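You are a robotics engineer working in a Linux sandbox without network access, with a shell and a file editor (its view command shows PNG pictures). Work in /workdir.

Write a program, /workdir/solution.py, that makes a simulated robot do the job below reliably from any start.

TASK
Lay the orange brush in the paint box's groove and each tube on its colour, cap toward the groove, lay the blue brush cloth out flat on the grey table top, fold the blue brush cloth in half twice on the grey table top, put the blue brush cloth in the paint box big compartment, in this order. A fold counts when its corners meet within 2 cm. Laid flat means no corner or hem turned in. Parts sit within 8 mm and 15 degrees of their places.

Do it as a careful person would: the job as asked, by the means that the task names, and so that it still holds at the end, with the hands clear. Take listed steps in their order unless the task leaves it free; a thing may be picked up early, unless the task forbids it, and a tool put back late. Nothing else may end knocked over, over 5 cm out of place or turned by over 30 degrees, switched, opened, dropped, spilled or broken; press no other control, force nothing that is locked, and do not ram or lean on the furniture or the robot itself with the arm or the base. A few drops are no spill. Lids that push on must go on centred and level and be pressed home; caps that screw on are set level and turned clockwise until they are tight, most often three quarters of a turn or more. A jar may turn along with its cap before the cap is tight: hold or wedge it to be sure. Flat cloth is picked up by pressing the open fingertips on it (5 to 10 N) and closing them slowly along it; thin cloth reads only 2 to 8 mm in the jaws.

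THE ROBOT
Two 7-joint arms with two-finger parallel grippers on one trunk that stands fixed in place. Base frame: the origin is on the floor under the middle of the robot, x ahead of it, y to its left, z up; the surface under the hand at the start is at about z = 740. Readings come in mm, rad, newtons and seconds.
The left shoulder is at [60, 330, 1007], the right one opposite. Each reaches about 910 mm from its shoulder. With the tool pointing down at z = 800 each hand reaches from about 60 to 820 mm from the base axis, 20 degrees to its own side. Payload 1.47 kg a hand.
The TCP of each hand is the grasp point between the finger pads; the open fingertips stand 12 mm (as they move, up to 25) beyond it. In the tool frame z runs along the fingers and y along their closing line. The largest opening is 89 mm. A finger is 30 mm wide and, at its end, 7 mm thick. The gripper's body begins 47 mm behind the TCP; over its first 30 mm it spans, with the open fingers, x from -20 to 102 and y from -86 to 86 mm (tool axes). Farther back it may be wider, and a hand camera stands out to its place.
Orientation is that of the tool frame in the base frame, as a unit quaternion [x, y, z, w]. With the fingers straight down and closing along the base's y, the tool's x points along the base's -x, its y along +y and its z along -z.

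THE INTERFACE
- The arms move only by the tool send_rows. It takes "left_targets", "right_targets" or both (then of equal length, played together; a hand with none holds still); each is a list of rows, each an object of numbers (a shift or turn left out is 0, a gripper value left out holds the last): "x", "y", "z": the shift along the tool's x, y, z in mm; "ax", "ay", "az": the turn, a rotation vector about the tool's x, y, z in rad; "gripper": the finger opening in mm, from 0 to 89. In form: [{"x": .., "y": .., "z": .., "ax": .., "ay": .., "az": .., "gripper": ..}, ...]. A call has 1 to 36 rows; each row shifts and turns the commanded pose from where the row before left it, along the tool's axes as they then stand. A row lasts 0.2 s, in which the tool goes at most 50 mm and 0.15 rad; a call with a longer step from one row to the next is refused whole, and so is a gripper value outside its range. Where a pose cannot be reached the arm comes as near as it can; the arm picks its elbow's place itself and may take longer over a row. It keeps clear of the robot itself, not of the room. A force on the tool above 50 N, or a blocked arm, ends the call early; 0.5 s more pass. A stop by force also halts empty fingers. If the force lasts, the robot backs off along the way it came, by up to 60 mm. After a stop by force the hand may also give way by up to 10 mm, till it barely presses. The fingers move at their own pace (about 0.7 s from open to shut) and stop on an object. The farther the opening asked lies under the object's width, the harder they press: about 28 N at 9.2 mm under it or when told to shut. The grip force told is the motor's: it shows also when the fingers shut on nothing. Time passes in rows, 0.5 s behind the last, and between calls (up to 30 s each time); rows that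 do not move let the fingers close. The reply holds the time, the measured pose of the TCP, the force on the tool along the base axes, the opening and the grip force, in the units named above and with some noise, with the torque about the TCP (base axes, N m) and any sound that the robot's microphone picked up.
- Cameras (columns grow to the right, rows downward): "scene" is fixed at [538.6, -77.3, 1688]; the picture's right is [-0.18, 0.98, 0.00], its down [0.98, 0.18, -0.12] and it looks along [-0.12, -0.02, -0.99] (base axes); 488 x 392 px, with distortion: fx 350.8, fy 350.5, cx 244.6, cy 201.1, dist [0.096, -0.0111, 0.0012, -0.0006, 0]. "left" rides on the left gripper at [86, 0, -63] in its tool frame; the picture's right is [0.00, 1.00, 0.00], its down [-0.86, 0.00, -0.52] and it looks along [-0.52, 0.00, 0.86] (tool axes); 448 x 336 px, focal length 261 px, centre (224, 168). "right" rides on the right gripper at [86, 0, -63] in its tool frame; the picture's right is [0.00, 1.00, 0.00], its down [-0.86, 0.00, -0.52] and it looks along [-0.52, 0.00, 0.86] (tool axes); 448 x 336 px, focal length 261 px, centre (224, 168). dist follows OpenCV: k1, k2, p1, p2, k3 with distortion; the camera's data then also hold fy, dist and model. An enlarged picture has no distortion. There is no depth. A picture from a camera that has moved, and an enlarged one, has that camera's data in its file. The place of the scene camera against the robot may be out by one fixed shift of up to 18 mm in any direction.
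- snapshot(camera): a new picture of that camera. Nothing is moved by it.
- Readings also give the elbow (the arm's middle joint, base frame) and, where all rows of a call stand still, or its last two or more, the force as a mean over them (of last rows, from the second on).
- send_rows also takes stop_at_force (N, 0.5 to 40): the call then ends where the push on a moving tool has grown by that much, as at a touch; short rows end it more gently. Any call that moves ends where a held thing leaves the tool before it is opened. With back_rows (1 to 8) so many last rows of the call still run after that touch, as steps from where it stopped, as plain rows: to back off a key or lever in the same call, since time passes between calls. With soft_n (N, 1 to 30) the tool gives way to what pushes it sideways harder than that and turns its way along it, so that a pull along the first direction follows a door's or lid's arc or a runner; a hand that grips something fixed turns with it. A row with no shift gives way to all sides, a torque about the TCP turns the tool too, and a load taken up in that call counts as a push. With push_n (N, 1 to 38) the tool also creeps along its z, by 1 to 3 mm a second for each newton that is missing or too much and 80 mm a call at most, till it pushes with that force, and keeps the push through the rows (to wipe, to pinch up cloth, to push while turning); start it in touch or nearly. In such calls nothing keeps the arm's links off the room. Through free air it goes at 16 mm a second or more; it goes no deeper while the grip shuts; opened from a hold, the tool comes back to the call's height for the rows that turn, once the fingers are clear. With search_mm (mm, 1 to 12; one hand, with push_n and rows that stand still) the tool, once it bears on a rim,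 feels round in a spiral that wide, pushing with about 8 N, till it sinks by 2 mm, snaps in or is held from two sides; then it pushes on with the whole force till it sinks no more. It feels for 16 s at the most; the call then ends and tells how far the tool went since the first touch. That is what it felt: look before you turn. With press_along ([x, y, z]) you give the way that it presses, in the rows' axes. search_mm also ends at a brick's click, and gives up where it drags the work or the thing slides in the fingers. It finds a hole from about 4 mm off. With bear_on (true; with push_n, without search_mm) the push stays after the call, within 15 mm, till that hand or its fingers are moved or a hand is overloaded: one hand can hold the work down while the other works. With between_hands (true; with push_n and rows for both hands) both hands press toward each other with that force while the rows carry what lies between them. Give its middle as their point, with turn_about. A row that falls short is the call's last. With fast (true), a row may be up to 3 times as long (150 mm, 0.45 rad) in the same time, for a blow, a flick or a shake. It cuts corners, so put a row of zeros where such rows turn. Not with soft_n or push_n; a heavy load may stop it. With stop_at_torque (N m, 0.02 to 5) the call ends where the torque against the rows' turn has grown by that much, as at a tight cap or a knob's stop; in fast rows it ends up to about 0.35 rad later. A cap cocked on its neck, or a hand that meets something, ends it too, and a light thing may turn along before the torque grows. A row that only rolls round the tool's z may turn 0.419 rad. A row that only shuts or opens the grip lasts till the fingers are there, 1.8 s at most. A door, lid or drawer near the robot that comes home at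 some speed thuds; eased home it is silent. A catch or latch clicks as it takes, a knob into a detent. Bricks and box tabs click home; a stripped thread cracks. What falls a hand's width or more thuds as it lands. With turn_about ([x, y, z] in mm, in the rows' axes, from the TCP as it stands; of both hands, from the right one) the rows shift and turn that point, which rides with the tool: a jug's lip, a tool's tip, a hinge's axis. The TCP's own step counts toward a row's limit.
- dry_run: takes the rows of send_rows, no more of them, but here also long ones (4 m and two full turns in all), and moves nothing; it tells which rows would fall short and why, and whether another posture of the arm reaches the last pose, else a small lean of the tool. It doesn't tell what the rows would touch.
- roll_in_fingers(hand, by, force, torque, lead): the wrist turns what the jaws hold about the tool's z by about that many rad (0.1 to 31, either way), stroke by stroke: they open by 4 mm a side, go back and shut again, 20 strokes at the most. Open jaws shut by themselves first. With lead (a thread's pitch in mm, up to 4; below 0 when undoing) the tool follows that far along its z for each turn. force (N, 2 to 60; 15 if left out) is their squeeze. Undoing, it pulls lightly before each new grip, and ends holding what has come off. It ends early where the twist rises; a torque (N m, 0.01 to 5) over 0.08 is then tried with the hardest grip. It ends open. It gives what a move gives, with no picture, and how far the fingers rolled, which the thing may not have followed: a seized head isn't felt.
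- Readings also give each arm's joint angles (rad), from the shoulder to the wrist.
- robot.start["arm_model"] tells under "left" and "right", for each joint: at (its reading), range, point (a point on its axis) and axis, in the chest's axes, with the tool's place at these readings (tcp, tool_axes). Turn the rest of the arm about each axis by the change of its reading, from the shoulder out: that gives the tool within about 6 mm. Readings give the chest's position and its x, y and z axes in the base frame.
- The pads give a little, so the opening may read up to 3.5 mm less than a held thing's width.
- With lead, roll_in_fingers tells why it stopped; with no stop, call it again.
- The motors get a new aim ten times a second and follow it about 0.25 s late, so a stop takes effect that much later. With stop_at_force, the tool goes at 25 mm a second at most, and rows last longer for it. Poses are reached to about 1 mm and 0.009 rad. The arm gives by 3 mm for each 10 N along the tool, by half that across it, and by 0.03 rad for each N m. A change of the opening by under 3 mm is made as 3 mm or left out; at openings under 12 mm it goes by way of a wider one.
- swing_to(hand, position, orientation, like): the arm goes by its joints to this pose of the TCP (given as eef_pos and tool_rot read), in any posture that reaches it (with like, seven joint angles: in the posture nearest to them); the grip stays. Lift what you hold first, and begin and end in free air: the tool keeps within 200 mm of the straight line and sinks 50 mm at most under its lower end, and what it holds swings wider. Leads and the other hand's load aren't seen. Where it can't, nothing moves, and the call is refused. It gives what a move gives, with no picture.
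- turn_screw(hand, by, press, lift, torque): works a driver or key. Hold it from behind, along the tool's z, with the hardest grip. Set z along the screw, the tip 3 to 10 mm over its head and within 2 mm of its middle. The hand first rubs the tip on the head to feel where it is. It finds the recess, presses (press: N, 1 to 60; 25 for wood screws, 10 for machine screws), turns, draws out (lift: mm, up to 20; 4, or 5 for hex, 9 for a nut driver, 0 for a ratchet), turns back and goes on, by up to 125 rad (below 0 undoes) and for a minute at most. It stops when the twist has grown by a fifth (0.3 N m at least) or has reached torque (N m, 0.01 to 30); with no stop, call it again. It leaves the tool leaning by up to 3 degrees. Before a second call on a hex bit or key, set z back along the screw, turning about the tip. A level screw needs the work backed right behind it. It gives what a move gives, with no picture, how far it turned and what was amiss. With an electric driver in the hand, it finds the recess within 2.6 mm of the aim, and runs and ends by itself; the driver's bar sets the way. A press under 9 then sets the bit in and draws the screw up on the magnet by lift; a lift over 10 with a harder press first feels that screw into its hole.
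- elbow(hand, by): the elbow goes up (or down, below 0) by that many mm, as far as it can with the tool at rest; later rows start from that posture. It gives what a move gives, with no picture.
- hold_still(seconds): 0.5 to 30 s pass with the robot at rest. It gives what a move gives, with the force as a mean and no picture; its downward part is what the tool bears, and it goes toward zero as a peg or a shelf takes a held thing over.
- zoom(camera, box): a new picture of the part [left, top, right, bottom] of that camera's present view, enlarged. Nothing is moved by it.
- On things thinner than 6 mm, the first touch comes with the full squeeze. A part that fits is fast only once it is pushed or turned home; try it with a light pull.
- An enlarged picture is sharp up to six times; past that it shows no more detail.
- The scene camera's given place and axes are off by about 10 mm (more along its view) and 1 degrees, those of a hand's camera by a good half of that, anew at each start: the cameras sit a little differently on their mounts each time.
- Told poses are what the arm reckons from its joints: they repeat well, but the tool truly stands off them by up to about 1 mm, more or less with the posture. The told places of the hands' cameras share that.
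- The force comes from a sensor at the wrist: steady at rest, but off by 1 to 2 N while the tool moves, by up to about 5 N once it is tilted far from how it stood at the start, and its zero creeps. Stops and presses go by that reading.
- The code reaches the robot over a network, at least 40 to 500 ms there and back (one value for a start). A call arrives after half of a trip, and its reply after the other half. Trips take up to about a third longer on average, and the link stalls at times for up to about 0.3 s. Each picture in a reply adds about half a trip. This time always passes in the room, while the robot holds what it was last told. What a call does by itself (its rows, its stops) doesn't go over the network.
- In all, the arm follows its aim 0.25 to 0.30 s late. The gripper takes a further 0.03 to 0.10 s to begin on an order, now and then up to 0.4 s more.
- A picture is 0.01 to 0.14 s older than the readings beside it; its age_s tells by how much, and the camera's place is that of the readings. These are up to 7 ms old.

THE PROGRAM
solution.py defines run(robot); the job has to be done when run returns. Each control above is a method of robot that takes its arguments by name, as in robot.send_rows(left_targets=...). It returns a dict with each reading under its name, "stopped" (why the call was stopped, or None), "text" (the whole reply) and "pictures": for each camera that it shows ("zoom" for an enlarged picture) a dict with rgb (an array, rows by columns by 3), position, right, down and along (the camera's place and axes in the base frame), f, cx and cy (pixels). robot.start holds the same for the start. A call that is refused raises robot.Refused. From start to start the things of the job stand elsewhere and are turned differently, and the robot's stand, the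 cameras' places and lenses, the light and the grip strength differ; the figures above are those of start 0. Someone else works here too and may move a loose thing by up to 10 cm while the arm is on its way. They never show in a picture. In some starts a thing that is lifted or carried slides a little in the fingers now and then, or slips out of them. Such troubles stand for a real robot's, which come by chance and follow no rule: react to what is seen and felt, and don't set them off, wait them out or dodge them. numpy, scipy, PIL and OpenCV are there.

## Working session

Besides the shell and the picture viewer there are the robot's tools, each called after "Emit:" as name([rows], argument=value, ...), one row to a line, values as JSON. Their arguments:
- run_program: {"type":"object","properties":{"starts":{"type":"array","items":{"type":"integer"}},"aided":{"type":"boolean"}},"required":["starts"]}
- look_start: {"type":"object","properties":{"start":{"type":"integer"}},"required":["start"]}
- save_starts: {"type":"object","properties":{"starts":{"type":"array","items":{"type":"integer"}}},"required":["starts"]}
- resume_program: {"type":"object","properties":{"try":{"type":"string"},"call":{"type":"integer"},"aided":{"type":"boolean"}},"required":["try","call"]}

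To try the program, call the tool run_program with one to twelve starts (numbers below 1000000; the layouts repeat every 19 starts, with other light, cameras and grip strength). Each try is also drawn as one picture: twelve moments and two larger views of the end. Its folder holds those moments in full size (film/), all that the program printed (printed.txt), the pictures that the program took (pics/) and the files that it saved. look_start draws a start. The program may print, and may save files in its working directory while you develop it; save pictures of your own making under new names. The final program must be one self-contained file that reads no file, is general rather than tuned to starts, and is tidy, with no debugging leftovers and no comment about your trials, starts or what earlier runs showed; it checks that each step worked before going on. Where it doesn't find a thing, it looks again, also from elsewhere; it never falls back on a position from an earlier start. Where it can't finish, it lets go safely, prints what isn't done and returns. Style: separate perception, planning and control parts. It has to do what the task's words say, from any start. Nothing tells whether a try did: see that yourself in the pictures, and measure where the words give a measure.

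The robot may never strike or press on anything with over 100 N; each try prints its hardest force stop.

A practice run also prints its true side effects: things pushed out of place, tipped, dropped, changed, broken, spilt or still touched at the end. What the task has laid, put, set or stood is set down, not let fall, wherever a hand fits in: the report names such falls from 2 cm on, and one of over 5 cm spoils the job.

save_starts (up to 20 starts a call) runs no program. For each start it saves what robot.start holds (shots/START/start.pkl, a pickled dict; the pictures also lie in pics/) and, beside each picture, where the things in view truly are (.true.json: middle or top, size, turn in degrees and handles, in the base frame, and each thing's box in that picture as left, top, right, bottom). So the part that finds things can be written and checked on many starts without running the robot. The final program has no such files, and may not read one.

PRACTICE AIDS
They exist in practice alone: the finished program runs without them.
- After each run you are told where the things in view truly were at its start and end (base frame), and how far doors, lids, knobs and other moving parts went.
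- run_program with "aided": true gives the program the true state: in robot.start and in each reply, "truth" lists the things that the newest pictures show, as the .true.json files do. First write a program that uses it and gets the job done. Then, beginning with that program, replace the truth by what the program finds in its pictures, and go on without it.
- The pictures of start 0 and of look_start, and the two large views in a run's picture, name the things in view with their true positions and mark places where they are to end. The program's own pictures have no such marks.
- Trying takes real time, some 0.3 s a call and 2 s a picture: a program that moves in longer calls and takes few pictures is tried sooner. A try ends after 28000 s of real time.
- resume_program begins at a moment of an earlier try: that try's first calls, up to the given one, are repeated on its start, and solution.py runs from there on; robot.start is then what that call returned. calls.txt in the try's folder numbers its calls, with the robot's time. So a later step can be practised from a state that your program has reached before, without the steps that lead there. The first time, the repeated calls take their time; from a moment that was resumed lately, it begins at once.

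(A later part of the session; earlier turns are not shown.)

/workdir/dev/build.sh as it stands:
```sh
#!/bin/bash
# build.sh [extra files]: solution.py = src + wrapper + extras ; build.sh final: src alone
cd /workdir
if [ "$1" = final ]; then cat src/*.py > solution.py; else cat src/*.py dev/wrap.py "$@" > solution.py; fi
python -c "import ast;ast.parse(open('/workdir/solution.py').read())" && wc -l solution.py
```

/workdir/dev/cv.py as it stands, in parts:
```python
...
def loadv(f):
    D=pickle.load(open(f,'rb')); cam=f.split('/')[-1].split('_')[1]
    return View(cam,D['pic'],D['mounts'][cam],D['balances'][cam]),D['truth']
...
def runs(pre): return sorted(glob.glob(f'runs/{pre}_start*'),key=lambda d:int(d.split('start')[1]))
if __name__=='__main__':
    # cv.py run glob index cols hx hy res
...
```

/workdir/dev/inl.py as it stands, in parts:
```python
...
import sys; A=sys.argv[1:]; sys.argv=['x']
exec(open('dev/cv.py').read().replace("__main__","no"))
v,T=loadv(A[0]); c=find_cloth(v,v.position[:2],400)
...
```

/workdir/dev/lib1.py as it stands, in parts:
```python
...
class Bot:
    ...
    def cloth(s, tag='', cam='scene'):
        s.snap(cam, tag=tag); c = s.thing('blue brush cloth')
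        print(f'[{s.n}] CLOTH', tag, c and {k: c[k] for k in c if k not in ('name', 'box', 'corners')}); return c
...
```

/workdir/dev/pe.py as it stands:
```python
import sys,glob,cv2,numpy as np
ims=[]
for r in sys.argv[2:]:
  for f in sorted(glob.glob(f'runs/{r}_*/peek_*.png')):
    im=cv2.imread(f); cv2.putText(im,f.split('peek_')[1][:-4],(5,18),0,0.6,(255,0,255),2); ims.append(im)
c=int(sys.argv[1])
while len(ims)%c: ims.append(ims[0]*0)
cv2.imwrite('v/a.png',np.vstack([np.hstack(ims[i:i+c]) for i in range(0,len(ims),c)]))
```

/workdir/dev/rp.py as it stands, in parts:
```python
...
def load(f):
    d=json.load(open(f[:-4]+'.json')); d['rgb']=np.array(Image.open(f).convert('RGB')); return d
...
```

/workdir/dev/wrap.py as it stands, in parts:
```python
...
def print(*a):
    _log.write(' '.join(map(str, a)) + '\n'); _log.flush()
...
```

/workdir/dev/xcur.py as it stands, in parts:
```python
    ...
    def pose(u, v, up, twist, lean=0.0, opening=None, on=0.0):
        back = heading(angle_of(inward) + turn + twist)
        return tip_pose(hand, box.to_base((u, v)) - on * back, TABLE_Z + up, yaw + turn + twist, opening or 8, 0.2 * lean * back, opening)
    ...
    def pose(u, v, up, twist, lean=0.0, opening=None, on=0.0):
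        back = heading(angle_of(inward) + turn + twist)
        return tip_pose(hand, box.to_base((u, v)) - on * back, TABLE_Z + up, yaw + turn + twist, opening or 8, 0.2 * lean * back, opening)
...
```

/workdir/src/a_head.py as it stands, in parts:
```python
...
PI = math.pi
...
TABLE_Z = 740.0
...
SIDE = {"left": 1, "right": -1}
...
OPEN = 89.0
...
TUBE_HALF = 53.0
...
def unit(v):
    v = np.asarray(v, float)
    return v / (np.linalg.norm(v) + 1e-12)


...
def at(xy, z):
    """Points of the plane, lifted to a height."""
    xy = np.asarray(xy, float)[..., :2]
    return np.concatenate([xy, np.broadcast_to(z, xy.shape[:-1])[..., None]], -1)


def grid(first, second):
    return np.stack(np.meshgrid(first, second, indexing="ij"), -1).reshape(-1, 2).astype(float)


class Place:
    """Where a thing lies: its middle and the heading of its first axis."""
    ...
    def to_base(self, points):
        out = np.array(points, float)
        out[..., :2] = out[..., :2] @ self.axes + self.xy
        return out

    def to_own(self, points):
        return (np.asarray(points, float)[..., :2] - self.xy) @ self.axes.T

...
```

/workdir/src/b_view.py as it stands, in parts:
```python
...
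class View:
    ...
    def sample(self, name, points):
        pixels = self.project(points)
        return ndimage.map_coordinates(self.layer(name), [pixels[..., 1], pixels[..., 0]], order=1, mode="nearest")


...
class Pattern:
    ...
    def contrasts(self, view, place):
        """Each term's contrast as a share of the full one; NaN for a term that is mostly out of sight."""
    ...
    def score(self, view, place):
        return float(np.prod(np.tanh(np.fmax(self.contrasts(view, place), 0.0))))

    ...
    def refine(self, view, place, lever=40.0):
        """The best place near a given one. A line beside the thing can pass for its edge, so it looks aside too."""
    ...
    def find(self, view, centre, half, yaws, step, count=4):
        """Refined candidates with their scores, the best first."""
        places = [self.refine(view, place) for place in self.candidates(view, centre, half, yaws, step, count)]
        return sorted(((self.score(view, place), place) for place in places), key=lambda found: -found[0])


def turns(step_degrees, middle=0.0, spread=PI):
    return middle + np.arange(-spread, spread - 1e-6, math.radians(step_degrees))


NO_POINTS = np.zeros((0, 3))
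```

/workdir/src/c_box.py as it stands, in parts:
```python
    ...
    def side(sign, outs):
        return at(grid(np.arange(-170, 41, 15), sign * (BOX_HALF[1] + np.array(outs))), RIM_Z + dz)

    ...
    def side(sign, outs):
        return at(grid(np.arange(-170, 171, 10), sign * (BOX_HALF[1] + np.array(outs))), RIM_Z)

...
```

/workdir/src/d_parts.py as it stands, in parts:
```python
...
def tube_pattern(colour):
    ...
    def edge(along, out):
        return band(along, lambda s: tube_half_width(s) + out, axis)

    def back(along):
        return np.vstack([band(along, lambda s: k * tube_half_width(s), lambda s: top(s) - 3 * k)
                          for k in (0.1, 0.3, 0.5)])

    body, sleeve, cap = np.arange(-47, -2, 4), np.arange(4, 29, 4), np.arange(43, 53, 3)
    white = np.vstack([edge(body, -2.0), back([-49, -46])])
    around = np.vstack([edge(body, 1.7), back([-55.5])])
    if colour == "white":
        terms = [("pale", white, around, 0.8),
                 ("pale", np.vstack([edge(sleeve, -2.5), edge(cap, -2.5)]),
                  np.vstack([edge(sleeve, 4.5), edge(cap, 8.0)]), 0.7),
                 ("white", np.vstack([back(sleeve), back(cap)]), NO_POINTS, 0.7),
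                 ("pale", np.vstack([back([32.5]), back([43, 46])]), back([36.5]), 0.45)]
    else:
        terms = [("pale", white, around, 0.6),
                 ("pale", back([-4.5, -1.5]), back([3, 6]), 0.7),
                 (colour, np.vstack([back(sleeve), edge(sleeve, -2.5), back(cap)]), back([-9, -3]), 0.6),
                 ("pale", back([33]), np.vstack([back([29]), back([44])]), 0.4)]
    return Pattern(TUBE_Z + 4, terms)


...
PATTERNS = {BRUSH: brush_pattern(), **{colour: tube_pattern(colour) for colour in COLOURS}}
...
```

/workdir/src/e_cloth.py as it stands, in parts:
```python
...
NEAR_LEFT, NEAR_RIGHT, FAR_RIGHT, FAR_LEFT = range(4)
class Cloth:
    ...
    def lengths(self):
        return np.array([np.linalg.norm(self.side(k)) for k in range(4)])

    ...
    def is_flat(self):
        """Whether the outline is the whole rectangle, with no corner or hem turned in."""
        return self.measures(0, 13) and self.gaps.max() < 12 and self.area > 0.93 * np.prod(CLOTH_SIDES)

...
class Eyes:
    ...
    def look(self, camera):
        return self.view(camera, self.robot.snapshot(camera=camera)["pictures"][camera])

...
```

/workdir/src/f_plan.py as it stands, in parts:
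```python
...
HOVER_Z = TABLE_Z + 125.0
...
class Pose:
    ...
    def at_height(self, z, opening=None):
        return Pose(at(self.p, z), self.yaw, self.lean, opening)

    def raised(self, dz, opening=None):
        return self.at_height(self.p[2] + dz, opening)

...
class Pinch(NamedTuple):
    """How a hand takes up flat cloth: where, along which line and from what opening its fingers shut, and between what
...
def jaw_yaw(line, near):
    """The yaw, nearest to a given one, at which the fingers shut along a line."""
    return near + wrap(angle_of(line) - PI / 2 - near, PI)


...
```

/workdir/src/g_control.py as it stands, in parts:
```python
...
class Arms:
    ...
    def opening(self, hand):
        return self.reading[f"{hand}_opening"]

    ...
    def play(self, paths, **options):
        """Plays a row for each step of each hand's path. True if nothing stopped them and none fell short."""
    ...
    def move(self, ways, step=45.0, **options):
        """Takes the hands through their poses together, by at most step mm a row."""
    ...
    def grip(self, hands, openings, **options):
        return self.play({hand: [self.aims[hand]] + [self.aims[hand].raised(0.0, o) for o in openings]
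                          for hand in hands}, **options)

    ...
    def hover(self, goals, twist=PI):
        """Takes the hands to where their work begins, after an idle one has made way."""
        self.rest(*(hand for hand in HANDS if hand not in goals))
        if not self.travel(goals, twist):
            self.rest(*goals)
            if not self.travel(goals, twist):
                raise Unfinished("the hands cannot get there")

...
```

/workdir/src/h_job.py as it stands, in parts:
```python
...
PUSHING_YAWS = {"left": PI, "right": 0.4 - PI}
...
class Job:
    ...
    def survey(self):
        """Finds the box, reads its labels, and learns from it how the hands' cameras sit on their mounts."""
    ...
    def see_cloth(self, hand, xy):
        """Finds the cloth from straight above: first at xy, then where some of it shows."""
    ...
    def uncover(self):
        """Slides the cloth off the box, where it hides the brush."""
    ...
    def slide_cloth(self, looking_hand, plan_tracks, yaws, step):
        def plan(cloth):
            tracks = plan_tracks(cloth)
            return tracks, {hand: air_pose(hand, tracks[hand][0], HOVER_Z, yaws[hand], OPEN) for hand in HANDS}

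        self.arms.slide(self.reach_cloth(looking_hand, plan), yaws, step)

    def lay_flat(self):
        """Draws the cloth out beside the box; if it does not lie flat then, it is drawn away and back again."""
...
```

Emit:
resume_program(try="055_start348", call=156)

```text
start 348: the program ran to its end; ended at 404 s after 15 calls; force stops 0; side effects: none; picture: runs/058_start348/film.png
truly, at the start (base frame, mm): white small tube middle [548.0, 246.0, 754.0], turned -90.0 degrees; yellow small tube middle [444.0, 114.0, 754.0], turned 90.0 degrees; red small tube middle [548.0, 115.0, 754.0], turned 90.0 degrees; green small tube middle [444.0, 246.0, 754.0], turned -90.0 degrees; blue small tube middle [496.0, 114.0, 754.0], turned 90.0 degrees; black small tube middle [496.0, 246.0, 754.0], turned -90.0 degrees; blue brush cloth middle [738.0, 120.0, 745.0], its own corners [[575.0, 291.0, 748.0], [542.0, 3.0, 741.0], [900.0, -44.0, 741.0], [925.0, 257.0, 741.0]], 100% lying open; grey table top top [573.0, -270.0, 740.0], turned 90.0 degrees; paint box big compartment top [512.0, 180.0, 746.0], turned -90.0 degrees; canvas key middle [493.0, 419.0, 759.0], turned -180.0 degrees; canvas key middle [441.0, 419.0, 759.0], turned -180.0 degrees; canvas key middle [389.0, 419.0, 759.0], turned -180.0 degrees; canvas key middle [493.0, 499.0, 759.0], turned -180.0 degrees; canvas key middle [441.0, 499.0, 759.0], turned -180.0 degrees; key rest middle [415.0, 455.0, 748.0], turned -90.0 degrees; canvas key middle [389.0, 499.0, 759.0], turned -180.0 degrees
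truly, at the end (base frame, mm): white small tube middle [322.0, 291.0, 754.0], turned -1.0 degrees; yellow small tube middle [325.0, 245.0, 754.0], turned -1.0 degrees; red small tube middle [324.0, 203.0, 754.0], turned 0.0 degrees; green small tube middle [323.0, 160.0, 754.0], turned 0.0 degrees; blue small tube middle [323.0, 113.0, 754.0], turned -2.0 degrees; black small tube middle [322.0, 77.0, 754.0], turned 4.0 degrees; orange brush middle [397.0, 179.0, 752.0], turned -90.0 degrees; blue brush cloth middle [484.0, -152.0, 743.0], its own corners [[567.0, 6.0, 741.0], [572.0, -297.0, 741.0], [574.0, -299.0, 743.0], [558.0, 3.0, 743.0]], 52% lying open; grey table top top [573.0, -270.0, 740.0], turned 90.0 degrees; paint box big compartment top [512.0, 180.0, 746.0], turned -90.0 degrees; paint box middle [438.0, 180.0, 753.0], turned -90.0 degrees; yellow t-shirt middle [644.0, -430.0, 775.0], its own corners (two of the hem, then the upper outer ends) [[564.0, -425.0, 742.0], [639.0, -407.0, 741.0], [661.0, -528.0, 741.0], [583.0, -357.0, 743.0]], the middle of its top edge [736.0, -482.0, 742.0], 17% lying open; folded t-shirt middle [394.0, -688.0, 750.0], turned -91.0 degrees; folded t-shirt middle [385.0, -693.0, 771.0], turned -89.0 degrees; canvas key middle [389.0, 419.0, 759.0], turned -180.0 degrees; canvas key middle [337.0, 419.0, 759.0], turned -180.0 degrees
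```

```bash
cd /workdir && grep RES runs/058_start348/log.txt | tr '\n' ' '; python dev/pe.py 4 058
```

```text
RES a 2.4 2.4 RES b 2.4 2.4 RES c 2.4 2.4 RES d 2.4 2.4 RES e 2.4 2.4 RES f 2.4 2.4 RES g 30.4 29.6 RES h 45.2 44.4 
```

View /workdir/v/a.png

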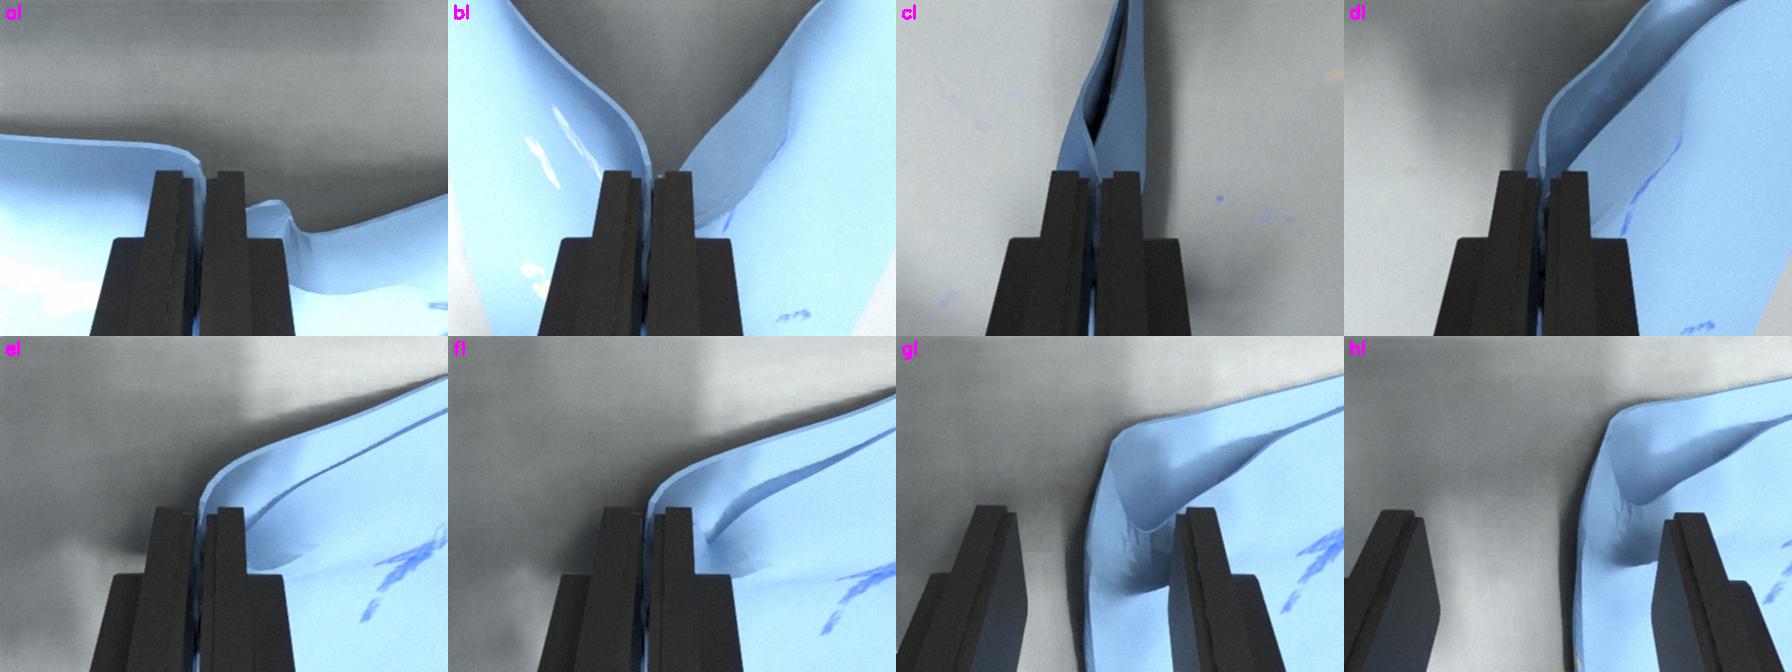

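```bash
cd /workdir && python - <<'EOF'
import glob,re
for d in sorted(glob.glob('runs/044_*')+glob.glob('runs/048_*')+glob.glob('runs/043_*')):
    L=open(d+'/log.txt').read().split('\n')
    k=[i for i,l in enumerate(L) if l.startswith('PINCH left')]
    if not k: continue
    rows=L[k[0]-4:k[0]]
    t=[float(re.search(r't=([\d.]+)',r)[1]) for r in rows]
    def f(r): return ' '.join(f'{m[0]} {m[1]} F{m[2]} o{m[3]}' for m in re.findall(r' ([lr]) (\[.*?\]) F=(\[.*?\]) o=([\d.]+)',r)).replace(', ',',')
    print(d[-3:],f'{t[2]-t[1]:4.1f}',f(rows[2]))
EOF
```

```text
304  4.8 l [447.0,-124.2,766.5] F[-2.2,1.1,7.3] o2.4 r [444.9,-377.7,766.0] F[-1.5,-0.7,6.7] o2.4
305  9.4 l [461.8,-25.4,766.4] F[0.2,0.1,7.4] o2.9 r [459.4,-279.3,766.2] F[-0.5,-0.6,6.7] o4.0
306  8.9 l [466.8,-28.8,766.7] F[-0.8,0.4,6.7] o2.4 r [462.5,-281.1,766.2] F[-0.2,-0.4,7.6] o2.4
307  4.6 l [462.1,30.5,766.5] F[-0.4,0.3,6.4] o2.3 r [462.6,-221.3,766.2] F[-0.3,-1.1,7.1] o2.3
308  8.1 l [462.9,-25.5,766.5] F[0.1,0.0,5.9] o4.8 r [465.0,-278.1,766.5] F[-2.5,0.4,8.4] o3.5
309  8.2 l [467.4,-27.0,766.7] F[0.6,-0.5,6.4] o5.3 r [464.0,-278.2,766.1] F[-3.2,0.2,8.4] o2.8
310 13.5 l [463.7,-28.7,766.1] F[0.2,-0.9,6.1] o2.8 r [463.3,-283.1,766.3] F[-2.3,0.4,8.4] o2.8
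311  8.7 l [465.8,-28.2,766.6] F[0.9,-0.3,6.8] o4.5 r [462.1,-280.0,766.2] F[-2.2,-0.4,8.4] o2.4
312  3.3 l [464.5,21.5,766.5] F[0.1,-0.2,6.6] o2.4 r [463.1,-233.2,766.2] F[-0.3,0.0,7.3] o2.4
313  4.2 l [465.0,-22.0,766.9] F[-0.1,-1.0,5.6] o2.4 r [465.6,-276.1,765.8] F[-1.1,-0.3,6.5] o2.4
314  8.2 l [462.0,-26.5,766.1] F[0.7,-0.5,6.2] o3.2 r [461.7,-281.0,767.1] F[-2.0,0.4,7.4] o2.4
315  4.3 l [464.6,-26.5,766.4] F[-0.9,0.4,7.3] o2.4 r [460.7,-280.0,767.0] F[-0.7,0.7,7.8] o2.4
316  3.4 l [467.0,-29.9,765.6] F[0.1,0.3,6.2] o2.3 r [462.3,-280.9,766.4] F[-0.3,-0.8,7.8] o2.3
317  4.4 l [464.0,-23.3,766.4] F[0.1,0.6,7.1] o2.4 r [467.2,-277.2,765.7] F[-1.0,0.6,6.0] o2.4
318  3.2 l [467.3,-23.3,766.7] F[-0.8,0.2,6.5] o2.2 r [465.6,-278.2,766.3] F[-1.1,-0.2,7.9] o2.2
319  3.8 l [465.2,-24.8,766.7] F[-0.9,0.2,7.3] o2.3 r [465.6,-278.3,766.4] F[-1.4,-0.1,6.1] o2.3
320  9.2 l [465.2,23.9,766.1] F[-2.1,-0.2,9.2] o2.5 r [462.8,-230.8,766.5] F[-0.3,-0.3,6.7] o2.5
321  9.0 l [463.8,-27.6,766.0] F[1.2,-0.3,6.6] o3.6 r [463.8,-279.4,766.2] F[1.2,0.0,5.0] o2.4
322  7.6 l [465.4,-78.4,766.9] F[0.1,0.8,7.1] o4.5 r [461.0,-333.9,766.4] F[-1.8,0.9,6.8] o2.5
323  3.7 l [445.2,-121.1,766.8] F[0.1,-0.2,6.6] o2.4 r [445.3,-378.6,766.2] F[-1.9,-0.3,6.7] o2.4
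324  8.4 l [463.2,-24.5,766.6] F[0.3,-1.3,6.4] o6.0 r [465.2,-277.8,766.0] F[-1.4,0.0,6.4] o2.3
325  4.3 l [465.8,-26.4,766.0] F[-0.5,1.0,8.5] o2.4 r [463.9,-280.4,766.6] F[-0.7,0.4,6.3] o2.4
326  8.4 l [461.9,23.5,766.5] F[0.1,0.6,6.9] o2.5 r [463.8,-230.7,766.3] F[-0.1,-0.3,6.9] o2.9
327  3.2 l [464.7,-26.2,766.4] F[1.5,-0.3,6.6] o2.4 r [463.5,-281.0,766.2] F[0.3,-0.2,5.5] o2.4
328  8.9 l [461.9,-22.7,766.3] F[0.7,-0.3,6.7] o5.6 r [462.4,-275.7,766.3] F[-1.7,0.6,6.4] o2.3
329  9.0 l [463.6,-25.6,766.3] F[-0.2,0.8,7.5] o2.8 r [462.2,-279.3,766.1] F[-0.1,-0.1,7.6] o2.8
330  4.5 l [462.9,-23.9,766.3] F[0.2,0.3,7.3] o2.4 r [464.1,-274.6,765.9] F[0.0,0.3,6.8] o2.4
331  8.9 l [465.0,24.0,767.6] F[-0.4,0.3,8.3] o4.3 r [464.0,-229.0,766.4] F[-1.5,-1.0,6.9] o4.9
```

```bash
cd /workdir && cat > dev/x13.py <<'EOF'
def hem_rows(v):
    """distance of the hem from the held point (outward +), at places along the hem"""
    return v
def hem_profile(v, p, out):
    res = []
    for along in (-45, -30, -18, 18, 30, 45):
        offs = np.arange(-30, 60, 1.0)
        P = at(p.held + along * p.inward + offs[:, None] * out, TABLE_Z + 5)
        c = v.sample('cloth', P) > 0.3; c |= v.sample('B', P) > v.sample('R', P) * 1.12 + 4
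        res.append(int(offs[np.nonzero(c)[0].max()]) if c.any() else -99)
    return res
def try_pinch(job, tag, inset=24, opening=48, force=7, steps=9, order=None):
    A = job.arms; cloth = job.cloth; ahead = unit(cloth.side(FAR_LEFT) - cloth.side(NEAR_RIGHT)); P = {}; O = {}
    for hand, middle in (('left', cloth.middle(FAR_LEFT)), ('right', cloth.middle(NEAR_RIGHT))):
        O[hand] = -unit(cloth.centre - middle)
        P[hand] = Pinch(hand, middle - inset * O[hand], ahead, jaw_yaw(ahead, SIDE[hand] * 1.5 * PI), opening, False, force, (1.2, OPEN))
    A.hover({h: p.pose(p.opening).at_height(HOVER_Z, p.opening) for h, p in P.items()}, twist=0.9)
    A.move({h: [p.pose(p.opening, 35)] for h, p in P.items()}, 25)
    A.move({h: [p.pose(p.opening, 4)] for h, p in P.items()}, 12)
    T0 = {h: np.array(A.reading[h + '_ft_torque']) for h in P}
    A.grip(P, [None] * 5, push_n=force)
    T1 = {h: np.array(A.reading[h + '_ft_torque']) - T0[h] for h in P}; tilt = {h: A.pose(h).lean for h in P}; t0 = A.reading['time_s']
    def closing(p):
        poses = [p.pose(o) for o in np.r_[np.linspace(p.opening, 0, steps), 0, 0]]
        return [q.at_height(poses[0].p[2], q.opening) for q in poses]
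    A.play({h: closing(p) for h, p in P.items()}, push_n=force); dt = A.reading['time_s'] - t0
    A.move({h: [A.aims[h].raised(15)] for h in P}, 8)
    for h in P:
        v = job.eyes.look(h); cv2.imwrite(f'peek_{tag}{h[0]}.png', v.pic['rgb'][100:250, 124:324, ::-1])
        print('RES', tag, h[0], f'o{A.opening(h):.1f} dt{dt:.1f} T{T1[h][1]:.2f} tilt{1000*tilt[h][0]:.0f}', *[x - inset for x in hem_profile(v, P[h], O[h])])
    A.move({h: [p.pose(0, 4).raised(0)] for h, p in P.items()}, 8)
    A.grip(P, [None] * 4, push_n=5)
    A.grip(P, np.linspace(8, opening + 8, 7), push_n=5)
    A.move({h: [A.aims[h].raised(20), A.aims[h].at_height(HOVER_Z)] for h in P}, 20)
def experiment(robot):
    job = Job(robot); job.survey(); job.uncover(); job.lay_flat()
    V = [('a', {}), ('b', dict(inset=12)), ('c', dict(inset=38)), ('d', dict(opening=36, steps=7)), ('e', dict(opening=62, steps=11)), ('f', dict(force=10))]
    k0 = int(abs(robot.start['left_eef_pos'][2]) * 10) % len(V)
    for k in range(12):
        name, kw = V[(k + k0) % len(V)]
        try_pinch(job, f'{name}{k:02d}', **kw)
        c = job.see_cloth('right', job.cloth.centre); print('RES flat', c.is_flat(), c.lengths.round())
        if not c.is_flat():
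            job.slide_cloth("right", tracks_to_smooth, PUSHING_YAWS, 15); job.see_cloth("right", job.cloth.centre + (80, 0)); job.lay_flat()
EOF
dev/build.sh dev/x13.py
```

```text
1759 solution.py
```

Emit:
run_program(starts=[343,347,348,315], aided=true)

```text
start 343: the program ran to its end; ended at 861 s after 410 calls; force stops 0; side effects: none; picture: runs/059_start343/film.png
truly, at the start (base frame, mm): white small tube middle [548.0, 246.0, 754.0], turned -90.0 degrees; yellow small tube middle [444.0, 114.0, 754.0], turned 90.0 degrees; red small tube middle [548.0, 114.0, 754.0], turned 90.0 degrees; green small tube middle [444.0, 246.0, 754.0], turned -90.0 degrees; blue small tube middle [496.0, 114.0, 754.0], turned 90.0 degrees; black small tube middle [496.0, 246.0, 754.0], turned -90.0 degrees; orange brush middle [589.0, 180.0, 752.0], turned -90.0 degrees; blue brush cloth middle [754.0, 210.0, 745.0], its own corners [[567.0, 351.0, 741.0], [580.0, 63.0, 752.0], [932.0, 63.0, 741.0], [928.0, 365.0, 741.0]], 100% lying open; grey table top top [572.0, -270.0, 740.0], turned 90.0 degrees; paint box big compartment top [512.0, 180.0, 746.0], turned -90.0 degrees; canvas key middle [441.0, 419.0, 759.0], turned -180.0 degrees; canvas key middle [493.0, 419.0, 759.0], turned -180.0 degrees; canvas key middle [389.0, 419.0, 759.0], turned -180.0 degrees; paint box middle [438.0, 180.0, 753.0], turned -90.0 degrees; key rest middle [415.0, 455.0, 748.0], turned -90.0 degrees; canvas key middle [441.0, 499.0, 759.0], turned 180.0 degrees
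truly, at the end (base frame, mm): white small tube middle [548.0, 246.0, 754.0], turned -90.0 degrees; yellow small tube middle [444.0, 114.0, 754.0], turned 90.0 degrees; red small tube middle [548.0, 114.0, 754.0], turned 90.0 degrees; green small tube middle [444.0, 246.0, 754.0], turned -90.0 degrees; blue small tube middle [496.0, 114.0, 754.0], turned 90.0 degrees; black small tube middle [496.0, 246.0, 754.0], turned -90.0 degrees; orange brush middle [589.0, 180.0, 752.0], turned -90.0 degrees; blue brush cloth middle [468.0, -158.0, 741.0], its own corners [[291.0, 0.0, 741.0], [287.0, -300.0, 741.0], [638.0, -310.0, 741.0], [639.0, -9.0, 741.0]], 100% lying open; grey table top top [572.0, -270.0, 740.0], turned 90.0 degrees; paint box big compartment top [512.0, 180.0, 746.0], turned -90.0 degrees; key rest middle [415.0, 455.0, 748.0], turned -90.0 degrees; canvas key middle [441.0, 419.0, 759.0], turned -180.0 degrees; canvas key middle [493.0, 419.0, 759.0], turned -180.0 degrees

start 347: the program ran to its end; ended at 1182 s after 584 calls; force stops 0; side effects: none; picture: runs/059_start347/film.png
truly, at the start (base frame, mm): white small tube middle [548.0, 246.0, 754.0], turned -90.0 degrees; yellow small tube middle [444.0, 114.0, 754.0], turned 90.0 degrees; red small tube middle [548.0, 115.0, 754.0], turned 90.0 degrees; green small tube middle [444.0, 246.0, 754.0], turned -90.0 degrees; blue small tube middle [496.0, 114.0, 754.0], turned 90.0 degrees; black small tube middle [496.0, 246.0, 754.0], turned -90.0 degrees; orange brush middle [589.0, 181.0, 752.0], turned -90.0 degrees; blue brush cloth middle [745.0, 186.0, 745.0], its own corners [[542.0, 306.0, 762.0], [589.0, 16.0, 757.0], [943.0, 66.0, 741.0], [894.0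, 364.0, 741.0]], 100% lying open; grey table top top [573.0, -270.0, 740.0], turned 90.0 degrees; paint box big compartment top [512.0, 180.0, 746.0], turned -90.0 degrees; paint box middle [438.0, 180.0, 753.0], turned -90.0 degrees; canvas key middle [389.0, 419.0, 759.0], turned -180.0 degrees; canvas key middle [337.0, 419.0, 759.0], turned -180.0 degrees; canvas key middle [441.0, 419.0, 759.0], turned -180.0 degrees; canvas key middle [493.0, 419.0, 759.0], turned -180.0 degrees; key rest middle [415.0, 455.0, 748.0], turned -90.0 degrees
truly, at the end (base frame, mm): white small tube middle [548.0, 246.0, 754.0], turned -90.0 degrees; yellow small tube middle [444.0, 114.0, 754.0], turned 90.0 degrees; red small tube middle [548.0, 115.0, 754.0], turned 90.0 degrees; green small tube middle [444.0, 246.0, 754.0], turned -90.0 degrees; blue small tube middle [496.0, 114.0, 754.0], turned 90.0 degrees; black small tube middle [496.0, 246.0, 754.0], turned -90.0 degrees; orange brush middle [589.0, 181.0, 752.0], turned -90.0 degrees; blue brush cloth middle [469.0, -164.0, 741.0], its own corners [[288.0, -3.0, 741.0], [279.0, -302.0, 741.0], [640.0, -320.0, 741.0], [649.0, -18.0, 741.0]], 100% lying open; grey table top top [573.0, -270.0, 740.0], turned 90.0 degrees; paint box big compartment top [512.0, 180.0, 746.0], turned -90.0 degrees; canvas key middle [337.0, 499.0, 759.0], turned -180.0 degrees; canvas key middle [389.0, 499.0, 759.0], turned -180.0 degrees; canvas key middle [441.0, 499.0, 759.0], turned -180.0 degrees; canvas key middle [337.0, 419.0, 759.0], turned -180.0 degrees; canvas key middle [389.0, 419.0, 759.0], turned -180.0 degrees; key rest middle [415.0, 455.0, 748.0], turned -90.0 degrees

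start 348: the program ran to its end; ended at 1187 s after 575 calls; force stops 0; side effects: none; picture: runs/059_start348/film.png
truly, at the start (base frame, mm): white small tube middle [548.0, 246.0, 754.0], turned -90.0 degrees; yellow small tube middle [444.0, 114.0, 754.0], turned 90.0 degrees; red small tube middle [548.0, 115.0, 754.0], turned 90.0 degrees; green small tube middle [444.0, 246.0, 754.0], turned -90.0 degrees; blue small tube middle [496.0, 114.0, 754.0], turned 90.0 degrees; black small tube middle [496.0, 246.0, 754.0], turned -90.0 degrees; blue brush cloth middle [738.0, 120.0, 745.0], its own corners [[575.0, 291.0, 748.0], [542.0, 3.0, 741.0], [900.0, -44.0, 741.0], [925.0, 257.0, 741.0]], 100% lying open; grey table top top [573.0, -270.0, 740.0], turned 90.0 degrees; paint box big compartment top [512.0, 180.0, 746.0], turned -90.0 degrees; canvas key middle [493.0, 419.0, 759.0], turned -180.0 degrees; canvas key middle [441.0, 419.0, 759.0], turned -180.0 degrees; canvas key middle [389.0, 419.0, 759.0], turned -180.0 degrees; canvas key middle [493.0, 499.0, 759.0], turned -180.0 degrees; canvas key middle [441.0, 499.0, 759.0], turned -180.0 degrees; key rest middle [415.0, 455.0, 748.0], turned -90.0 degrees; canvas key middle [389.0, 499.0, 759.0], turned -180.0 degrees
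truly, at the end (base frame, mm): white small tube middle [548.0, 246.0, 754.0], turned -90.0 degrees; yellow small tube middle [444.0, 114.0, 754.0], turned 90.0 degrees; red small tube middle [548.0, 115.0, 754.0], turned 90.0 degrees; green small tube middle [444.0, 246.0, 754.0], turned -90.0 degrees; blue small tube middle [496.0, 114.0, 754.0], turned 90.0 degrees; black small tube middle [496.0, 246.0, 754.0], turned -90.0 degrees; orange brush middle [589.0, 181.0, 752.0], turned -90.0 degrees; blue brush cloth middle [468.0, -160.0, 741.0], its own corners [[284.0, -1.0, 741.0], [282.0, -301.0, 741.0], [643.0, -313.0, 741.0], [646.0, -11.0, 741.0]], 100% lying open; grey table top top [573.0, -270.0, 740.0], turned 90.0 degrees; paint box big compartment top [512.0, 180.0, 746.0], turned -90.0 degrees; canvas key middle [337.0, 499.0, 759.0], turned -180.0 degrees; canvas key middle [389.0, 499.0, 759.0], turned -180.0 degrees; canvas key middle [441.0, 499.0, 759.0], turned -180.0 degrees; canvas key middle [337.0, 419.0, 759.0], turned -180.0 degrees; canvas key middle [389.0, 419.0, 759.0], turned -180.0 degrees; key rest middle [415.0, 455.0, 748.0], turned -90.0 degrees

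start 315: the program ran to its end; ended at 1166 s after 586 calls; force stops 0; side effects: none; picture: runs/059_start315/film.png
truly, at the start (base frame, mm): white small tube middle [548.0, 246.0, 754.0], turned -90.0 degrees; yellow small tube middle [444.0, 114.0, 754.0], turned 90.0 degrees; red small tube middle [548.0, 114.0, 754.0], turned 90.0 degrees; green small tube middle [444.0, 246.0, 754.0], turned -90.0 degrees; blue small tube middle [496.0, 114.0, 754.0], turned 90.0 degrees; black small tube middle [496.0, 246.0, 754.0], turned -90.0 degrees; orange brush middle [589.0, 180.0, 752.0], turned -90.0 degrees; blue brush cloth middle [758.0, 188.0, 745.0], its own corners [[555.0, 304.0, 762.0], [613.0, 12.0, 763.0], [921.0, 68.0, 741.0], [907.0, 365.0, 741.0]], 96% lying open; grey table top top [573.0, -270.0, 740.0], turned 90.0 degrees; paint box big compartment top [512.0, 180.0, 746.0], turned -90.0 degrees; paint box middle [438.0, 180.0, 753.0], turned -90.0 degrees; canvas key middle [389.0, 419.0, 759.0], turned -180.0 degrees; canvas key middle [441.0, 419.0, 759.0], turned -180.0 degrees; canvas key middle [337.0, 419.0, 759.0], turned -180.0 degrees; canvas key middle [493.0, 419.0, 759.0], turned -180.0 degrees; key rest middle [415.0, 455.0, 748.0], turned -90.0 degrees
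truly, at the end (base frame, mm): white small tube middle [548.0, 246.0, 754.0], turned -90.0 degrees; yellow small tube middle [444.0, 114.0, 754.0], turned 90.0 degrees; red small tube middle [548.0, 114.0, 754.0], turned 90.0 degrees; green small tube middle [444.0, 246.0, 754.0], turned -90.0 degrees; blue small tube middle [496.0, 114.0, 754.0], turned 90.0 degrees; black small tube middle [496.0, 246.0, 754.0], turned -90.0 degrees; orange brush middle [589.0, 180.0, 752.0], turned -90.0 degrees; blue brush cloth middle [467.0, -160.0, 741.0], its own corners [[283.0, 0.0, 741.0], [280.0, -299.0, 741.0], [640.0, -315.0, 741.0], [646.0, -12.0, 741.0]], 100% lying open; grey table top top [573.0, -270.0, 740.0], turned 90.0 degrees; paint box big compartment top [512.0, 180.0, 746.0], turned -90.0 degrees; canvas key middle [337.0, 499.0, 759.0], turned 180.0 degrees; canvas key middle [389.0, 499.0, 759.0], turned 180.0 degrees; canvas key middle [441.0, 499.0, 759.0], turned 180.0 degrees; canvas key middle [337.0, 419.0, 759.0], turned -180.0 degrees; canvas key middle [389.0, 419.0, 759.0], turned -180.0 degrees; key rest middle [415.0, 455.0, 748.0], turned -90.0 degrees
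```

```bash
cd /workdir; cat > dev/pp.py <<'EOF'
import sys,glob,cv2,numpy as np
rows={}
for d in sorted(glob.glob(f'runs/{sys.argv[1]}_*')):
    for f in sorted(glob.glob(d+'/peek_*.png')):
        t=f.split('peek_')[1][:-4]; im=cv2.resize(cv2.imread(f)[:125,20:180],(112,88)); cv2.putText(im,d[-2:]+t,(2,10),0,0.35,(255,0,255),1); rows.setdefault(t[0],[]).append((t[-1],im))
n=int(sys.argv[2]) if len(sys.argv)>2 else 16
out=[]
for k,r in sorted(rows.items()):
    ims=[i for h in 'lr' for hh,i in r if hh==h]
    while len(ims)%n: ims.append(ims[0]*0)
    out+=[np.hstack(ims[i:i+n]) for i in range(0,len(ims),n)]
cv2.imwrite('v/a.png',np.vstack(out))
EOF
python dev/pp.py 059; grep -h "RES flat" runs/059*/log.txt | awk '{print $3}' | sort | uniq -c;  grep -h "RES flat" runs/059_start348/log.txt | head -5; grep -h "RES [a-f][0-9]" runs/059*/log.txt | sort | awk '{print $2,$3,$4,$5,$6,$7}' | sed 's/ dt/ /;s/ tilt/ /' | tr '\n' ';'
```

```text
     42 False
      6 True
RES flat False [299. 347. 301. 358.]
RES flat False [303. 354. 304. 332.]
RES flat False [301. 352. 302. 332.]
RES flat False [300. 350. 304. 332.]
RES flat False [302. 351. 303. 335.]
a03 l o1.9 8.8 T0.16 -3;a03 l o2.4 7.7 T0.16 1;a03 r o2.4 7.7 T0.18 4;a03 r o2.4 8.8 T0.06 -1;a04 l o2.4 7.6 T0.08 0;a04 r o2.4 7.6 T0.11 1;a05 l o2.4 4.3 T0.08 1;a05 r o2.4 4.3 T0.14 -3;a09 l o2.4 8.5 T0.05 1;a09 l o2.4 8.6 T0.28 0;a09 r o2.4 8.5 T0.13 -0;a09 r o2.4 8.6 T-0.01 0;a10 l o2.4 7.7 T0.13 1;a10 r o2.4 7.7 T0.08 1;a11 l o2.4 4.4 T0.15 -0;a11 r o2.4 4.4 T0.15 -1;b00 l o2.4 3.3 T0.11 1;b00 r o2.4 3.3 T0.16 3;b04 l o2.4 8.4 T0.20 1;b04 l o2.4 9.1 T0.18 4;b04 r o2.4 8.4 T0.07 -1;b04 r o2.4 9.1 T0.08 -1;b05 l o2.4 4.3 T0.11 1;b05 r o2.4 4.3 T0.14 0;b06 l o2.4 2.9 T0.20 1;b06 r o2.4 2.9 T0.09 3;b10 l o2.4 3.4 T0.07 -0;b10 l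 o2.4 8.8 T0.18 0;b10 r o2.4 3.4 T0.03 -3;b10 r o2.4 8.8 T0.13 -0;b11 l o2.4 4.3 T0.10 1;b11 r o2.4 4.3 T0.05 0;c00 l o2.4 8.1 T-0.07 6;c00 r o2.0 8.1 T0.11 0;c01 l o2.4 3.1 T0.10 0;c01 r o2.4 3.1 T0.11 1;c05 l o2.4 7.9 T0.11 3;c05 l o2.4 8.8 T0.17 -3;c05 r o2.4 7.9 T0.13 -0;c05 r o2.4 8.8 T0.10 -0;c06 l o2.4 7.7 T0.07 1;c06 r o2.4 7.7 T-0.02 8;c07 l o2.4 3.3 T0.08 0;c07 r o2.4 3.3 T0.04 -1;c11 l o2.4 4.3 T0.03 0;c11 l o2.4 8.0 T0.18 -3;c11 r o2.4 4.3 T0.16 -1;c11 r o2.4 8.0 T-0.06 -1;d00 l o0.0 3.1 T-0.02 -3;d00 l o0.0 3.8 T0.10 0;d00 r o2.4 3.1 T0.00 4;d00 r o2.4 3.8 T0.09 4;d01 l o0.0 3.4 T0.09 -0;d01 r o2.4 3.4 T0.06 -0;d02 l o2.1 8.5 T0.03 -4;d02 r o2.4 8.5 T0.04 -3;d06 l o0.0 3.4 T0.09 -3;d06 l o1.6 3.3 T0.13 1;d06 r o1.6 3.4 T0.03 -3;d06 r o2.4 3.3 T0.13 4;d07 l o0.0 3.5 T0.06 3;d07 r o2.4 3.5 T-0.01 -3;d08 l o2.4 7.5 T0.15 6;d08 r o2.7 7.5 T0.01 0;e01 l o2.4 5.1 T0.12 -0;e01 l o3.1 8.2 T0.14 -1;e01 r o2.4 5.1 T0.15 -1;e01 r o2.4 8.2 T0.15 -1;e02 l o2.4 9.9 T0.13 -1;e02 r o2.4 9.9 T0.04 -1;e03 l o2.4 5.3 T0.08 1;e03 r o2.4 5.3 T0.15 -1;e07 l o2.4 8.6 T0.11 1;e07 l o2.4 9.6 T0.20 -1;e07 r o2.4 8.6 T0.15 -1;e07 r o2.4 9.6 T0.08 -3;e08 l o2.4 8.3 T0.14 0;e08 r o2.4 8.3 T0.07 -3;e09 l o2.4 3.5 T0.09 -0;e09 r o2.4 3.5 T0.13 -4;f02 l o2.4 7.8 T0.15 -0;f02 l o2.4 7.9 T0.04 7;f02 r o2.4 7.8 T0.14 -4;f02 r o2.4 7.9 T0.14 -0;f03 l o2.4 9.1 T-0.01 -0;f03 r o2.4 9.1 T0.15 0;f04 l o2.4 8.9 T0.15 0;f04 r o2.4 8.9 T0.18 1;f08 l o2.4 8.8 T0.25 -0;f08 l o2.4 8.9 T0.16 1;f08 r o2.4 8.8 T0.17 -1;f08 r o2.4 8.9 T0.13 -0;f09 l o2.4 8.1 T0.15 4;f09 r o2.4 8.1 T0.17 -0;f10 l o2.4 5.0 T0.04 -6;f10 r o2.4 5.0 T0.12 -0;
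```

View /workdir/v/a.png

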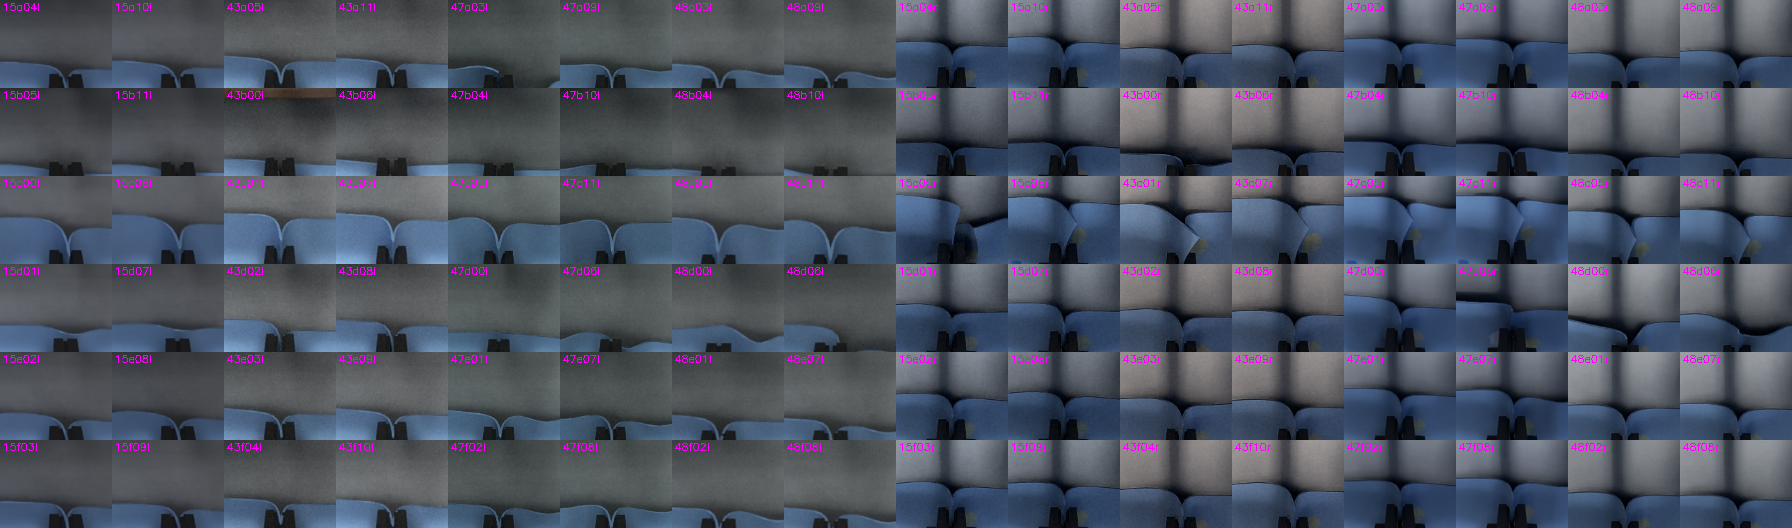

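```bash
cd /workdir && cat > dev/wev.py <<'EOF'
import sys; A=sys.argv[1:]; sys.argv=['x']
exec(open('dev/cv.py').read().replace("__main__","no"))
D=[d for k in (0,1) for d in pickle.load(open(f'v/wcache{k}.pkl','rb'))]
part=int(A[0]); D=D[part::2]
pat=PATTERNS['white']; out=[]
for d in D:
    v,T=loadv(d['f']); others=[Place(*p) for p in d['others'].values()]
    F=pat.find(v,d['c'],230,turns(7.5),2.0,count=8)
    rec=[]
    for s,p in F:
        axis=p.to_base(grid(np.arange(-50,51,5),0))
        sh=np.array([np.all(abs(t.to_own(axis))<(TUBE_HALF,12),axis=1) for t in others]).reshape(-1,21)
        rec.append((s,p.xy,p.yaw,pat.contrasts(v,p),sh.mean(1).max(initial=0),sh.any(0).mean()))
    tr=None
    if d['t']:
        p=pat.refine(v,Place(d['t']['centre'][:2],math.radians(d['t']['yaw']))); tr=(pat.score(v,p),p.xy,p.yaw,pat.contrasts(v,p))
    out.append(dict(d,rec=rec,tr=tr))
pickle.dump(out,open(f'v/wev{part}.pkl','wb'))
EOF
cat > dev/wrep.py <<'EOF'
import pickle,numpy as np,math
np.set_printoptions(precision=2,suppress=True,linewidth=200)
D=[d for k in (0,1) for d in pickle.load(open(f'v/wev{k}.pkl','rb'))]
def same(r,xy,yaw): return np.linalg.norm(r[1]-xy)<9 and abs((r[2]-yaw+math.pi)%(2*math.pi)-math.pi)<0.25
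rows=[];E=[]
for d in D:
    if d['t']: xy,yaw=np.array(d['t']['centre'][:2]),math.radians(d['t']['yaw'])
    else:
        # without truth: the white tube is at its start or in its slot
        c=d['c']; cand=[(c+(110,66),-math.pi/2),(c+(-113,108.75),0)]
        hit=[(r[0],k) for r in d['rec'] for k,(a,b) in enumerate(cand) if same(r,a,b)]
        xy,yaw=cand[max(hit)[1]] if hit else cand[1]
    true=[r for r in d['rec'] if same(r,xy,yaw)]; false=[r for r in d['rec'] if not same(r,xy,yaw) and r[5]<0.55 and np.linalg.norm(r[1]-xy)>1]
    rows.append((true[0][0] if true else -1,false[0][0] if false else 0,d['f'][5:22],true[0][3] if true else d['tr'] and (round(d['tr'][0],2),d['tr'][3]),false[0][1:] if false else None,xy,round(math.degrees(yaw))))
    if true and d['t']:
        e=true[0][1]-xy; E.append((e@(math.cos(yaw),math.sin(yaw)),e@(-math.sin(yaw),math.cos(yaw))))
t=np.array([r[0] for r in rows]); f=np.array([r[1] for r in rows]); E=np.array(E)
print(len(rows),'true missing',(t<0).sum(),'true pct',np.percentile(t[t>0],[0,2,10,50]),'false pct',np.percentile(f,[50,90,98,100]),'lost',((f>t)&(t>0)).sum(),'err',E.mean(0),E.std(0),abs(E).max(0))
for r in sorted(rows,key=lambda r:r[0]-r[1])[:12]: print(f'{r[0]:.2f} {r[1]:.2f}',r[2],r[5].round(),r[6],r[3],'|',r[4] and (r[4][0].round().tolist(),round(math.degrees(r[4][1])),r[4][2].round(1).tolist()))
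EOF
python - <<'EOF'
import re
s=open('/workdir/src/d_parts.py').read()
old=s[s.index('    if colour == "white":'):s.index('    else:\n        terms = [("pale", white, around, 0.6)')]
new='''    if colour == "white":
        flank = np.arange(-47, 29, 4)
        terms = [("pale", within, without, 0.5)
                 for within, without in zip(np.split(edge(flank, -2.5), 2), np.split(edge(flank, 2.5), 2))]
        terms += [("pale", edge(cap, -2.5), edge(cap, 7.0), 0.5),
                  ("pale", back([-49, -46]), back([-55.5]), 0.5),
                  ("white", np.vstack([back(sleeve), back(cap)]), NO_POINTS, 0.7),
                  ("pale", np.vstack([back([32.5]), back([43, 46])]), back([36.5]), 0.45)]
'''
open('/workdir/src/d_parts.py','w').write(s.replace(old,new))
EOF
export OMP_NUM_THREADS=1; (timeout 570 python dev/wev.py 0 & timeout 570 python dev/wev.py 1 & wait); python dev/wrep.py
```

```text
484 true missing 9 true pct [0.11 0.26 0.48 0.66] false pct [0.08 0.2  0.27 0.38] lost 0 err [-0.69  0.94] [0.95 1.12] [3.14 5.35]
-1.00 0.08 039_start6/p296_l [329. 288.] 1 (0.0, array([ nan, 1.45, 1.46, 1.3 ,  nan,  nan])) | ([318.0, 134.0], -89, [0.5, 0.5, 1.2999999523162842, 0.699999988079071, 1.399999976158142, 1.0])
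-1.00 0.06 039_start6/p327_l [329. 288.] 1 (0.0, array([ nan, 1.42, 1.31, 1.26,  nan,  nan])) | ([318.0, 134.0], -89, [0.4000000059604645, 0.5, 1.100000023841858, 0.6000000238418579, 1.399999976158142, 1.0])
-1.00 0.04 039_start6/p171_l [328. 288.] 1 (0.0, array([ nan, 1.31, 2.4 ,  nan, 1.39, 1.62])) | ([318.0, 108.0], 66, [0.4000000059604645, 0.699999988079071, 0.5, 1.399999976158142, 1.0, 0.699999988079071])
-1.00 0.04 039_start6/p231_l [328. 288.] 1 (0.0, array([ nan, 1.38, 2.29,  nan, 1.42, 1.63])) | ([319.0, 108.0], 67, [0.4000000059604645, 0.699999988079071, 0.5, 1.399999976158142, 1.0, 0.6000000238418579])
-1.00 0.02 040_start0/p092_l [323. 185.] -5 (0.0, array([ nan,  nan, 2.25,  nan, 1.43, 1.34])) | ([435.0, 196.0], 107, [0.800000011920929, 0.4000000059604645, 0.20000000298023224, 1.5, 0.800000011920929, 1.399999976158142])
-1.00 0.02 039_start6/p140_l [329. 288.] -1 (0.0, array([ nan, 1.42, 2.24,  nan, 1.42, 1.44])) | ([438.0, 298.0], 104, [0.8999999761581421, 0.4000000059604645, 0.20000000298023224, 1.5, 0.800000011920929, 1.399999976158142])
-1.00 0.02 039_start6/p201_l [328. 288.] 1 (0.0, array([ nan, 1.32, 2.26,  nan, 1.39, 1.4 ])) | ([439.0, 298.0], 101, [1.100000023841858, 0.5, 0.10000000149011612, 1.399999976158142, 0.800000011920929, 1.100000023841858])
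-1.00 0.02 039_start6/p260_l [329. 288.] 1 (0.0, array([ nan, 1.37, 2.15,  nan, 1.38, 1.45])) | ([439.0, 297.0], 101, [1.100000023841858, 0.5, 0.10000000149011612, 1.399999976158142, 0.800000011920929, 1.2999999523162842])
-1.00 0.02 039_start6/p107_l [328. 288.] 1 (0.0, array([ nan, 1.35, 2.36,  nan, 1.37, 1.42])) | ([439.0, 298.0], 101, [1.0, 0.4000000059604645, 0.10000000149011612, 1.399999976158142, 0.800000011920929, 1.2999999523162842])
0.00 0.05 055_start342/p146 [325. 189.] 0 [ nan 0.71 1.84 1.74 1.43 1.04] | ([304.0, 71.0], -73, [0.4000000059604645, 0.30000001192092896, 0.8999999761581421, 1.100000023841858, 1.2999999523162842, 1.600000023841858])
0.00 0.04 055_start348/p229 [324. 289.] 0 [ nan 1.54 0.72 2.23 1.43 1.8 ] | ([301.0, 192.0], 70, [0.30000001192092896, 0.30000001192092896, 1.0, 1.2999999523162842, 1.399999976158142, 1.2000000476837158])
0.00 0.04 055_start348/p225 [324. 289.] 0 [ nan 1.46 1.15 2.12 1.43 1.56] | ([299.0, 192.0], 69, [0.5, 0.20000000298023224, 1.100000023841858, 1.2999999523162842, 1.399999976158142, 1.100000023841858])
```

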